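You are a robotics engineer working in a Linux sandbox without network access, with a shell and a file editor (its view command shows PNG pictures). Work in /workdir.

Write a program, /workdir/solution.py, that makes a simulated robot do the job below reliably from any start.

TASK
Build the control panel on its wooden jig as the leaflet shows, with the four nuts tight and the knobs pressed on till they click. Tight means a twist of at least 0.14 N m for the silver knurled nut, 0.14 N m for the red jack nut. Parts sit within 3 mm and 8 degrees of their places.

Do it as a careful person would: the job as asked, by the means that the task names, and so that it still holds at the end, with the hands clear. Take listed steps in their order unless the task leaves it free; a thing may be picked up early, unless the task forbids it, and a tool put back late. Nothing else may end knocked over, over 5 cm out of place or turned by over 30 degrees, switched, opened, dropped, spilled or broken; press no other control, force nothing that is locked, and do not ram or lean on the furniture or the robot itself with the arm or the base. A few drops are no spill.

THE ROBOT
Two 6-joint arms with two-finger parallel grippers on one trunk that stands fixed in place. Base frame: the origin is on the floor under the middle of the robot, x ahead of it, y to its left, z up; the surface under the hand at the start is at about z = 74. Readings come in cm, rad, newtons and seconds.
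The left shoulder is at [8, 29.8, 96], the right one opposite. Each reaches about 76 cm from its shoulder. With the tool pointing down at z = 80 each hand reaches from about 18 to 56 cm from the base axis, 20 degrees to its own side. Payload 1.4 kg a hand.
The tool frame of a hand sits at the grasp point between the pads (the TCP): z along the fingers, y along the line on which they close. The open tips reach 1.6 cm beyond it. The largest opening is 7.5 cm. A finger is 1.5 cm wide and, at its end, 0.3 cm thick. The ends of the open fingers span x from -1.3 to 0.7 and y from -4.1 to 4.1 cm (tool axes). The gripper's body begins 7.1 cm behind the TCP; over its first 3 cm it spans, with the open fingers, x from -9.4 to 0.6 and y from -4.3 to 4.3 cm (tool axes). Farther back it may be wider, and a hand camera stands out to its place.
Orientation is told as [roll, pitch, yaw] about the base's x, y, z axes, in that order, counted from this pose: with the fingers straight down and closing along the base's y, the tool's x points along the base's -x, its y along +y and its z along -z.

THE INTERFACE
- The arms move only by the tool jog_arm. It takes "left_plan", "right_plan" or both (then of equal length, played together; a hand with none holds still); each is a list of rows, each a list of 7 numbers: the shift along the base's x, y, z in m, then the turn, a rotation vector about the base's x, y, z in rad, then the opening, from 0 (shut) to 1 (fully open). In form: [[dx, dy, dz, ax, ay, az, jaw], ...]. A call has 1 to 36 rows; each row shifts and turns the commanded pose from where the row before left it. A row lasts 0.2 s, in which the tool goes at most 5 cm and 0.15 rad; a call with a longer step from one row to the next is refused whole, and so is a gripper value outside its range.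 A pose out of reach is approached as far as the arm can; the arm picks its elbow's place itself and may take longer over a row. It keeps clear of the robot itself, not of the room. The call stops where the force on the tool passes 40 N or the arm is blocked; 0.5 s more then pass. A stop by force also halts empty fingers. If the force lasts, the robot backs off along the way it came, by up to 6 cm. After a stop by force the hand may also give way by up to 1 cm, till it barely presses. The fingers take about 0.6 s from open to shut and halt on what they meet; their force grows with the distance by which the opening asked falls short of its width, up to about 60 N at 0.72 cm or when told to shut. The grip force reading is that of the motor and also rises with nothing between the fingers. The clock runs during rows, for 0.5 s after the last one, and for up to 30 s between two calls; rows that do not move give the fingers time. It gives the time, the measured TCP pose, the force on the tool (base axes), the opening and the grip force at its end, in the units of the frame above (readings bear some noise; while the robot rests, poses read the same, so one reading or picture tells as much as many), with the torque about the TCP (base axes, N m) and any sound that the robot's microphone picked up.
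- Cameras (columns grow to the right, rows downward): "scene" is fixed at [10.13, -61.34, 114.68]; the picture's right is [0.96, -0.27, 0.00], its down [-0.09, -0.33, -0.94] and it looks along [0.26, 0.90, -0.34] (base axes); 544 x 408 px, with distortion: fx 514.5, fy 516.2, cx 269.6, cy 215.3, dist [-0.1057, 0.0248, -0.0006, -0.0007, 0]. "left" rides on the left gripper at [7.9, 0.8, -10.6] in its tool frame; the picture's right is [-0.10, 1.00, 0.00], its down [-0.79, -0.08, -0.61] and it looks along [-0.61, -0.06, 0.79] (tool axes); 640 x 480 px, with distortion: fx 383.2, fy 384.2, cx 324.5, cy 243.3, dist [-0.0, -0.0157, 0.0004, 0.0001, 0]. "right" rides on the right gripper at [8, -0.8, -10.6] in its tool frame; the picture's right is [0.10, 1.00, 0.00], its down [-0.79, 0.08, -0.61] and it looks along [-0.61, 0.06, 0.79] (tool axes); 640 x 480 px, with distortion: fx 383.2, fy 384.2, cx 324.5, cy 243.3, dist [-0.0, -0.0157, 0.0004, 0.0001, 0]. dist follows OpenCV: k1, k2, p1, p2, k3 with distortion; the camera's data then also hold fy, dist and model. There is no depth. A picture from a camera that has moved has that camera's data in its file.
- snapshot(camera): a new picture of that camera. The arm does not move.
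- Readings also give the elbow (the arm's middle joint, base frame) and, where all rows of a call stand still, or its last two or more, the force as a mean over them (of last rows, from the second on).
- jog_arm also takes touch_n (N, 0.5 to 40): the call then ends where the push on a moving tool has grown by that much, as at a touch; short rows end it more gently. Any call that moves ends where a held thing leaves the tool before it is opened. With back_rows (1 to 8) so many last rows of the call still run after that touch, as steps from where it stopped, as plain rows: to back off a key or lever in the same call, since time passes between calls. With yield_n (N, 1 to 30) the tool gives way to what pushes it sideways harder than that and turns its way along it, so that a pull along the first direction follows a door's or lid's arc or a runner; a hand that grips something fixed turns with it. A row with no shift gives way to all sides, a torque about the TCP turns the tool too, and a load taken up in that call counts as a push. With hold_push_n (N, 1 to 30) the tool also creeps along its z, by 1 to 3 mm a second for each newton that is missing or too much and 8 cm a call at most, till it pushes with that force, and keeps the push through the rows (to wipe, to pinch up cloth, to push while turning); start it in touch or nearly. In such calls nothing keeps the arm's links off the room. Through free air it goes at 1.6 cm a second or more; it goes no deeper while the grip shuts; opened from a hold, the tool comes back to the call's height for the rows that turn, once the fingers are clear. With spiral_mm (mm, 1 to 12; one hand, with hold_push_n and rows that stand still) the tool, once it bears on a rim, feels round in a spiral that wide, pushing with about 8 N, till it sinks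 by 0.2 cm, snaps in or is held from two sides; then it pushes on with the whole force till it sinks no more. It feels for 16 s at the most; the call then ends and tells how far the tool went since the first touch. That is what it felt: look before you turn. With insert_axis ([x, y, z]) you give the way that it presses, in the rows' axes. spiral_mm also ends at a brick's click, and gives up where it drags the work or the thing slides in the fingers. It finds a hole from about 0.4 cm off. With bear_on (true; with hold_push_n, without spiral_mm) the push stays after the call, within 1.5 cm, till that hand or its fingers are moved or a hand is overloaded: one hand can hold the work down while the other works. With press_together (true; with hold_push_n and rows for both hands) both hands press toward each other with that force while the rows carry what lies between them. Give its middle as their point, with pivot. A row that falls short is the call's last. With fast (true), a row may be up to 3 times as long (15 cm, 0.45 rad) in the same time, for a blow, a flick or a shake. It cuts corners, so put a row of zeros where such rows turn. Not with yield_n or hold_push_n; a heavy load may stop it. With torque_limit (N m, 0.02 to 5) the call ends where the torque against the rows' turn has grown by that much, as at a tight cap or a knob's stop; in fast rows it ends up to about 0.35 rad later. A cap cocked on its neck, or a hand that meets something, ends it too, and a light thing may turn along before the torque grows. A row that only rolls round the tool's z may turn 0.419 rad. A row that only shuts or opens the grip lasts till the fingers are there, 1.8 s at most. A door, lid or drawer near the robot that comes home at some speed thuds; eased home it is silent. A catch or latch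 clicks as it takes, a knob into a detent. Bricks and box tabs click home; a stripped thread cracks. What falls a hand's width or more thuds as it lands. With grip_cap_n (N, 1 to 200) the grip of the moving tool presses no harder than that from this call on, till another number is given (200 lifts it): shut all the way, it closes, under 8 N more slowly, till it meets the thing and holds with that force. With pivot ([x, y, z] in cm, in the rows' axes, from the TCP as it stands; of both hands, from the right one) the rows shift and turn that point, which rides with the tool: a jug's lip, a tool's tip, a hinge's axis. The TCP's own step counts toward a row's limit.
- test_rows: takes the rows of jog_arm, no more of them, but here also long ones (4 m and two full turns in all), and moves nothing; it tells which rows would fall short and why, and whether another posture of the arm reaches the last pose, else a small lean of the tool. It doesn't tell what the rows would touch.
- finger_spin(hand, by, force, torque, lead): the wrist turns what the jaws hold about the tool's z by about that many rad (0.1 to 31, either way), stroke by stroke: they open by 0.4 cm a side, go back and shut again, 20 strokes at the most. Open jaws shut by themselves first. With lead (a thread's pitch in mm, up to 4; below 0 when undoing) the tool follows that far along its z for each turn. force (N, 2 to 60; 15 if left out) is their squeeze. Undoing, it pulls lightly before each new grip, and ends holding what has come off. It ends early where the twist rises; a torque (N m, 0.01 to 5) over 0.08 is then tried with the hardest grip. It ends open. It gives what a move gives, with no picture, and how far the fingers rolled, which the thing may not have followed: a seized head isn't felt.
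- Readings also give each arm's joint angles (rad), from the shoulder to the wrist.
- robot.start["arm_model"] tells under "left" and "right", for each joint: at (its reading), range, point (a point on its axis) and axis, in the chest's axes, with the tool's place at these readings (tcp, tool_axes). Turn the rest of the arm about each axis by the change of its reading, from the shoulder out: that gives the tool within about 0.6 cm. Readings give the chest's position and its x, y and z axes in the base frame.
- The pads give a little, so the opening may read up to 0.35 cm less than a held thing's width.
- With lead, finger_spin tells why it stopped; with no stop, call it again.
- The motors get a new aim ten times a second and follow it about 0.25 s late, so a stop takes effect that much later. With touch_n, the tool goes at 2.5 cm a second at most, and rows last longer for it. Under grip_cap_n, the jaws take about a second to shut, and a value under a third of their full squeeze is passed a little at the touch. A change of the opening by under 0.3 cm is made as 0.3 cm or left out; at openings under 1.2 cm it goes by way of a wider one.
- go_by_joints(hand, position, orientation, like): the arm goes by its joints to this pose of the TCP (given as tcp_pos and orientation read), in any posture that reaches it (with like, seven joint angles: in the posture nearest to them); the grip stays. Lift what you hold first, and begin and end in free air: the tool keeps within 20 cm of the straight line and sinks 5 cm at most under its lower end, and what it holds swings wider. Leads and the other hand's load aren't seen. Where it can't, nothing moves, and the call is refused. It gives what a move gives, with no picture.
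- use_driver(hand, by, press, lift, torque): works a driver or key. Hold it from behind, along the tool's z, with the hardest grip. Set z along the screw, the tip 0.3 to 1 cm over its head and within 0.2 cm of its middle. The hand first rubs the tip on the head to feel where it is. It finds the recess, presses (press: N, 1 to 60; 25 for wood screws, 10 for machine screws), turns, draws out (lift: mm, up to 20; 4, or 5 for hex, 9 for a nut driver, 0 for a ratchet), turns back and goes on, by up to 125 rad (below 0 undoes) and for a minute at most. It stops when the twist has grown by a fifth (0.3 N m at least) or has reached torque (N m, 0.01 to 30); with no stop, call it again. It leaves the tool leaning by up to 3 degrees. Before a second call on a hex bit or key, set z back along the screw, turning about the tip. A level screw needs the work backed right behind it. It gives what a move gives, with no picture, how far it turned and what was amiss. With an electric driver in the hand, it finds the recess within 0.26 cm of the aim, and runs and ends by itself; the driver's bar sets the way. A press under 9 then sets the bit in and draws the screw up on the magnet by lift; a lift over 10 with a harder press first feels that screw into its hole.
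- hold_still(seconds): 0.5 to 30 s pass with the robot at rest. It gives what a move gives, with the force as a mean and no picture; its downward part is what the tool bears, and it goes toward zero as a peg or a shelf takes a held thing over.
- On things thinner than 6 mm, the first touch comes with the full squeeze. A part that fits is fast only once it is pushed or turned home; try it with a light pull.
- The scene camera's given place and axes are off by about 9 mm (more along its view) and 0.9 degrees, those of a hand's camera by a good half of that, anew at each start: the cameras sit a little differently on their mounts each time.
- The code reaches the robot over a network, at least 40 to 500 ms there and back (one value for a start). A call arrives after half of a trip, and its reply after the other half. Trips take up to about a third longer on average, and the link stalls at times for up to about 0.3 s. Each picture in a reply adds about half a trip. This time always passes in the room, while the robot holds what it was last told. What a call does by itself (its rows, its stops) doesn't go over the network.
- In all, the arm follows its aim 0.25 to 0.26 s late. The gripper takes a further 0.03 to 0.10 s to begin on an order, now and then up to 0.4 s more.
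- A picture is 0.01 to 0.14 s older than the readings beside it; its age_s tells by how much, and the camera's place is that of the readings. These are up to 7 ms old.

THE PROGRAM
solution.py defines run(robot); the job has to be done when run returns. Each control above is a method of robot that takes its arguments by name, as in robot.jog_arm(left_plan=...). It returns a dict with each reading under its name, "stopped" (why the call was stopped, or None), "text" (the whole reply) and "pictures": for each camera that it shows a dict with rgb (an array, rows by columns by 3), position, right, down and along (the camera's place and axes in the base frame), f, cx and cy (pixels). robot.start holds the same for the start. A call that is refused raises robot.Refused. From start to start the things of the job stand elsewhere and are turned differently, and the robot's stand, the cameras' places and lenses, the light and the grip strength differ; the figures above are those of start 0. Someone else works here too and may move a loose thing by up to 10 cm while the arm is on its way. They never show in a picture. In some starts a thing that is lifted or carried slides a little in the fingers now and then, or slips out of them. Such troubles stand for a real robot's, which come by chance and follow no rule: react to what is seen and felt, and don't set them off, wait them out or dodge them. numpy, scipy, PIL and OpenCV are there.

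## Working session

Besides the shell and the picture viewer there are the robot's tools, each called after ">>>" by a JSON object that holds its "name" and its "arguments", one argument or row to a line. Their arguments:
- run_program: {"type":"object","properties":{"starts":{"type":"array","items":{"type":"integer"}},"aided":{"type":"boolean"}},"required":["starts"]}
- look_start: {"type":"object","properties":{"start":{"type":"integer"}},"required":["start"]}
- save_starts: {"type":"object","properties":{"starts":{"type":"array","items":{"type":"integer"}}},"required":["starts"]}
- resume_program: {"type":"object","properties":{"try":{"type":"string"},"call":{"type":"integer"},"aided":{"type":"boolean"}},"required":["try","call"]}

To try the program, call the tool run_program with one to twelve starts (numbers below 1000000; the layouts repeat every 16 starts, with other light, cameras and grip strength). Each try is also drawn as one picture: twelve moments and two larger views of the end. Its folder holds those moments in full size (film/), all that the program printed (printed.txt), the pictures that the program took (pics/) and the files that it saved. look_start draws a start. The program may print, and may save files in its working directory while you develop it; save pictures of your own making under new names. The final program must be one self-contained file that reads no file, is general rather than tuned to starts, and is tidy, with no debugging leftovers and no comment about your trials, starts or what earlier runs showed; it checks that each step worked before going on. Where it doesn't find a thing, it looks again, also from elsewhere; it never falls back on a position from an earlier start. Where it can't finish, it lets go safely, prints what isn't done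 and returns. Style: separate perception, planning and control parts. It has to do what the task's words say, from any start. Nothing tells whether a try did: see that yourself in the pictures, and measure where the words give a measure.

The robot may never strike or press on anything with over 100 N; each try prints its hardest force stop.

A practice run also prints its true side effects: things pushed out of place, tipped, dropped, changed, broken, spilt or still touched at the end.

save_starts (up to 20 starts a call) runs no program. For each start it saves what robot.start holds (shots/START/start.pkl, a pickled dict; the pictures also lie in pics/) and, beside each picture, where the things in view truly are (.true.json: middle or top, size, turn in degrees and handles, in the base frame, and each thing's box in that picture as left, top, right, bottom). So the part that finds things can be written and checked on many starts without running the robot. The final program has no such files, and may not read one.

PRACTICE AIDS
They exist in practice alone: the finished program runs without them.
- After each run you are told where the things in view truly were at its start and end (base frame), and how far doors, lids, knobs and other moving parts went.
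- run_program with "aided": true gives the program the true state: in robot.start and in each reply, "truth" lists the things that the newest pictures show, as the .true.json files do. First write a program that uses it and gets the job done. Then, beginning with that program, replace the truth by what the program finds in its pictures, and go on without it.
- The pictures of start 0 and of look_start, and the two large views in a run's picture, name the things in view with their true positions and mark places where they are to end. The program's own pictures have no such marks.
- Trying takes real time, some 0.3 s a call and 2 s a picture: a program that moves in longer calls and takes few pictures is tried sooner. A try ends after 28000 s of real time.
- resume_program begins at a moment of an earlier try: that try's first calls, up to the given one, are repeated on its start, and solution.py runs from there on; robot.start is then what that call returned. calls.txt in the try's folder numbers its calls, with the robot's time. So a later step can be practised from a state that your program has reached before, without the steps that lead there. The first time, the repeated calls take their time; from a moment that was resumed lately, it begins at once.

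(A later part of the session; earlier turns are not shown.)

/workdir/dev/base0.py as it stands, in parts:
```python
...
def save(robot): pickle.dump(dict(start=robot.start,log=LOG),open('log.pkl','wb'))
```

View /tmp/fin.png

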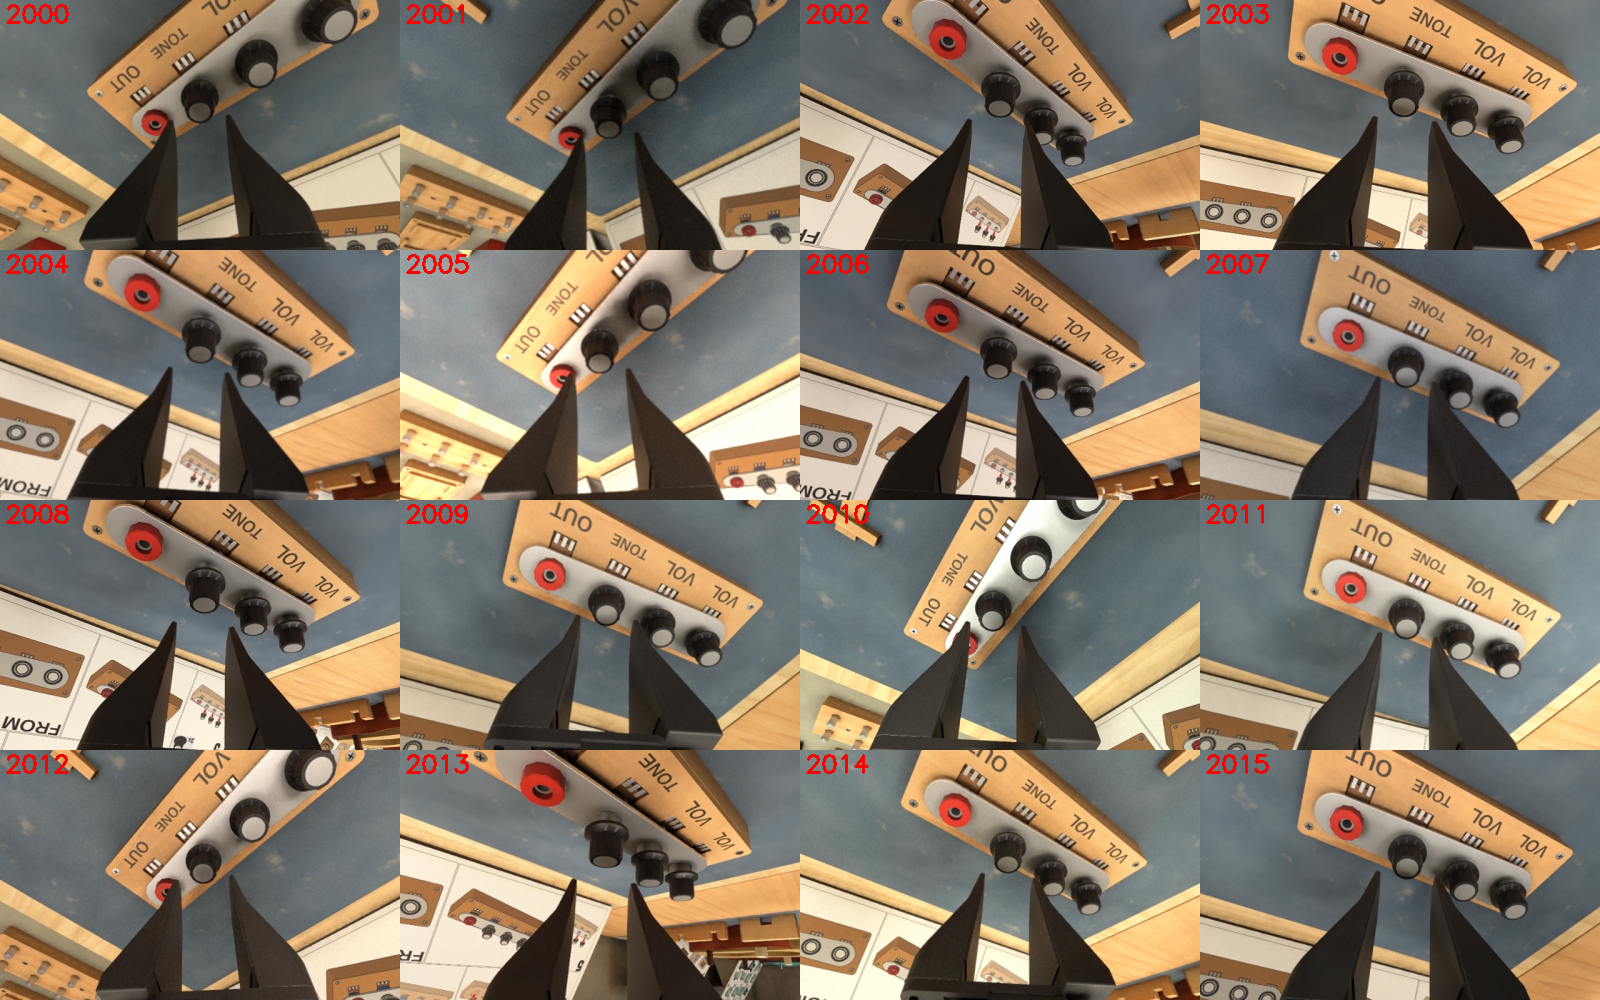

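```bash
cd /workdir && python - <<'EOF'
import numpy as np,cv2
from PIL import Image
d='runs/071_start2006/pics/'
t=[]
for n in ('614_right','647_right','650_right','653_right','655_right','726_right'):
    im=cv2.resize(np.array(Image.open(d+n+'.png'))[:400,:,:3],(480,300),interpolation=cv2.INTER_AREA);cv2.putText(im,n,(5,22),0,.7,(255,0,0),2);t.append(im)
Image.fromarray(np.vstack([np.hstack(t[:3]),np.hstack(t[3:])])).save('/tmp/n2006.png')
EOF
sed -n '570,610p' runs/071_start2006/calls.txt | awk '{printf "%s:%s%s ",$1,$2,($4=="snapshot"?"S":"")}'
```

```text
570:1309.2 571:1315.3 572:1316.5 573:1317.9 574:1319.2 575:1325.4 576:1326.7 577:1332.9 578:1334.0 579:1335.3 580:1336.7 581:1342.9 582:1344.2 583:1350.4 584:1351.5 585:1352.6 586:1354.0 587:1355.1 588:1356.5 589:1358.2 590:1360.6 591:1361.0S 592:1369.5 593:1373.1 594:1373.5S 595:1380.7 596:1381.1S 597:1386.5 598:1387.0S 599:1388.6 600:1389.8 601:1391.0 602:1392.3 603:1393.7 604:1399.9 605:1401.3 606:1407.4 607:1408.8 608:1415.0 609:1416.3 610:1422.5 
```

View /tmp/n2006.png

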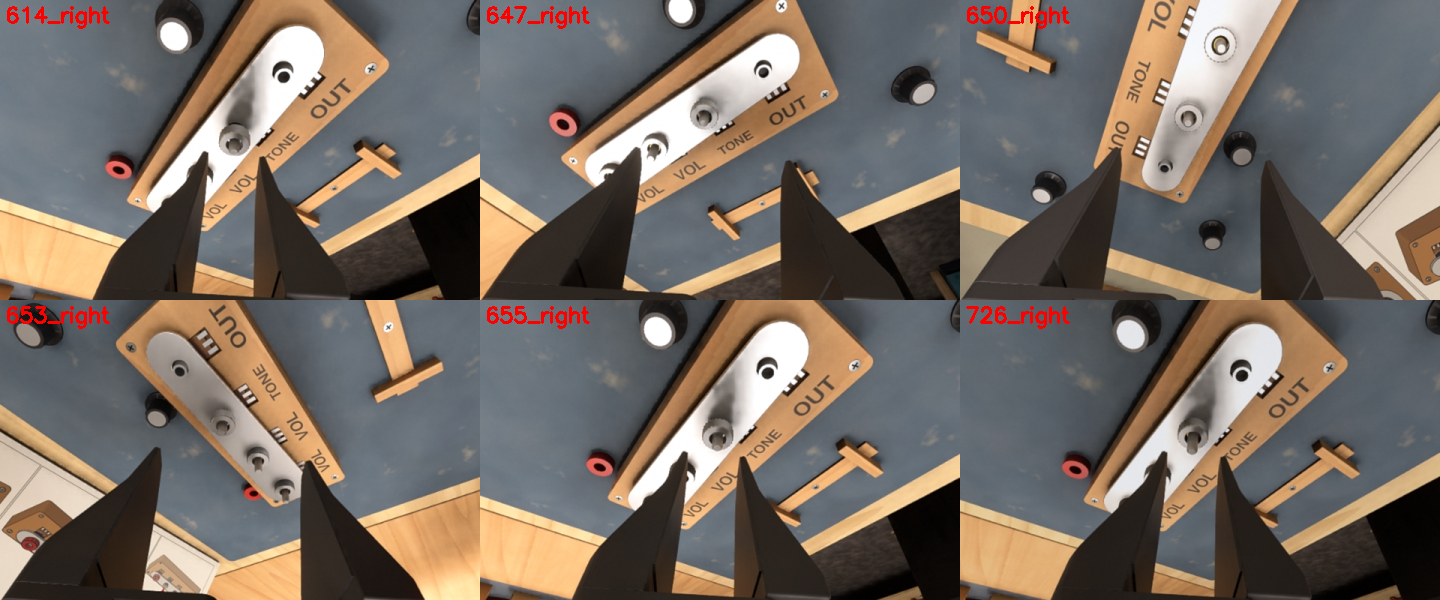

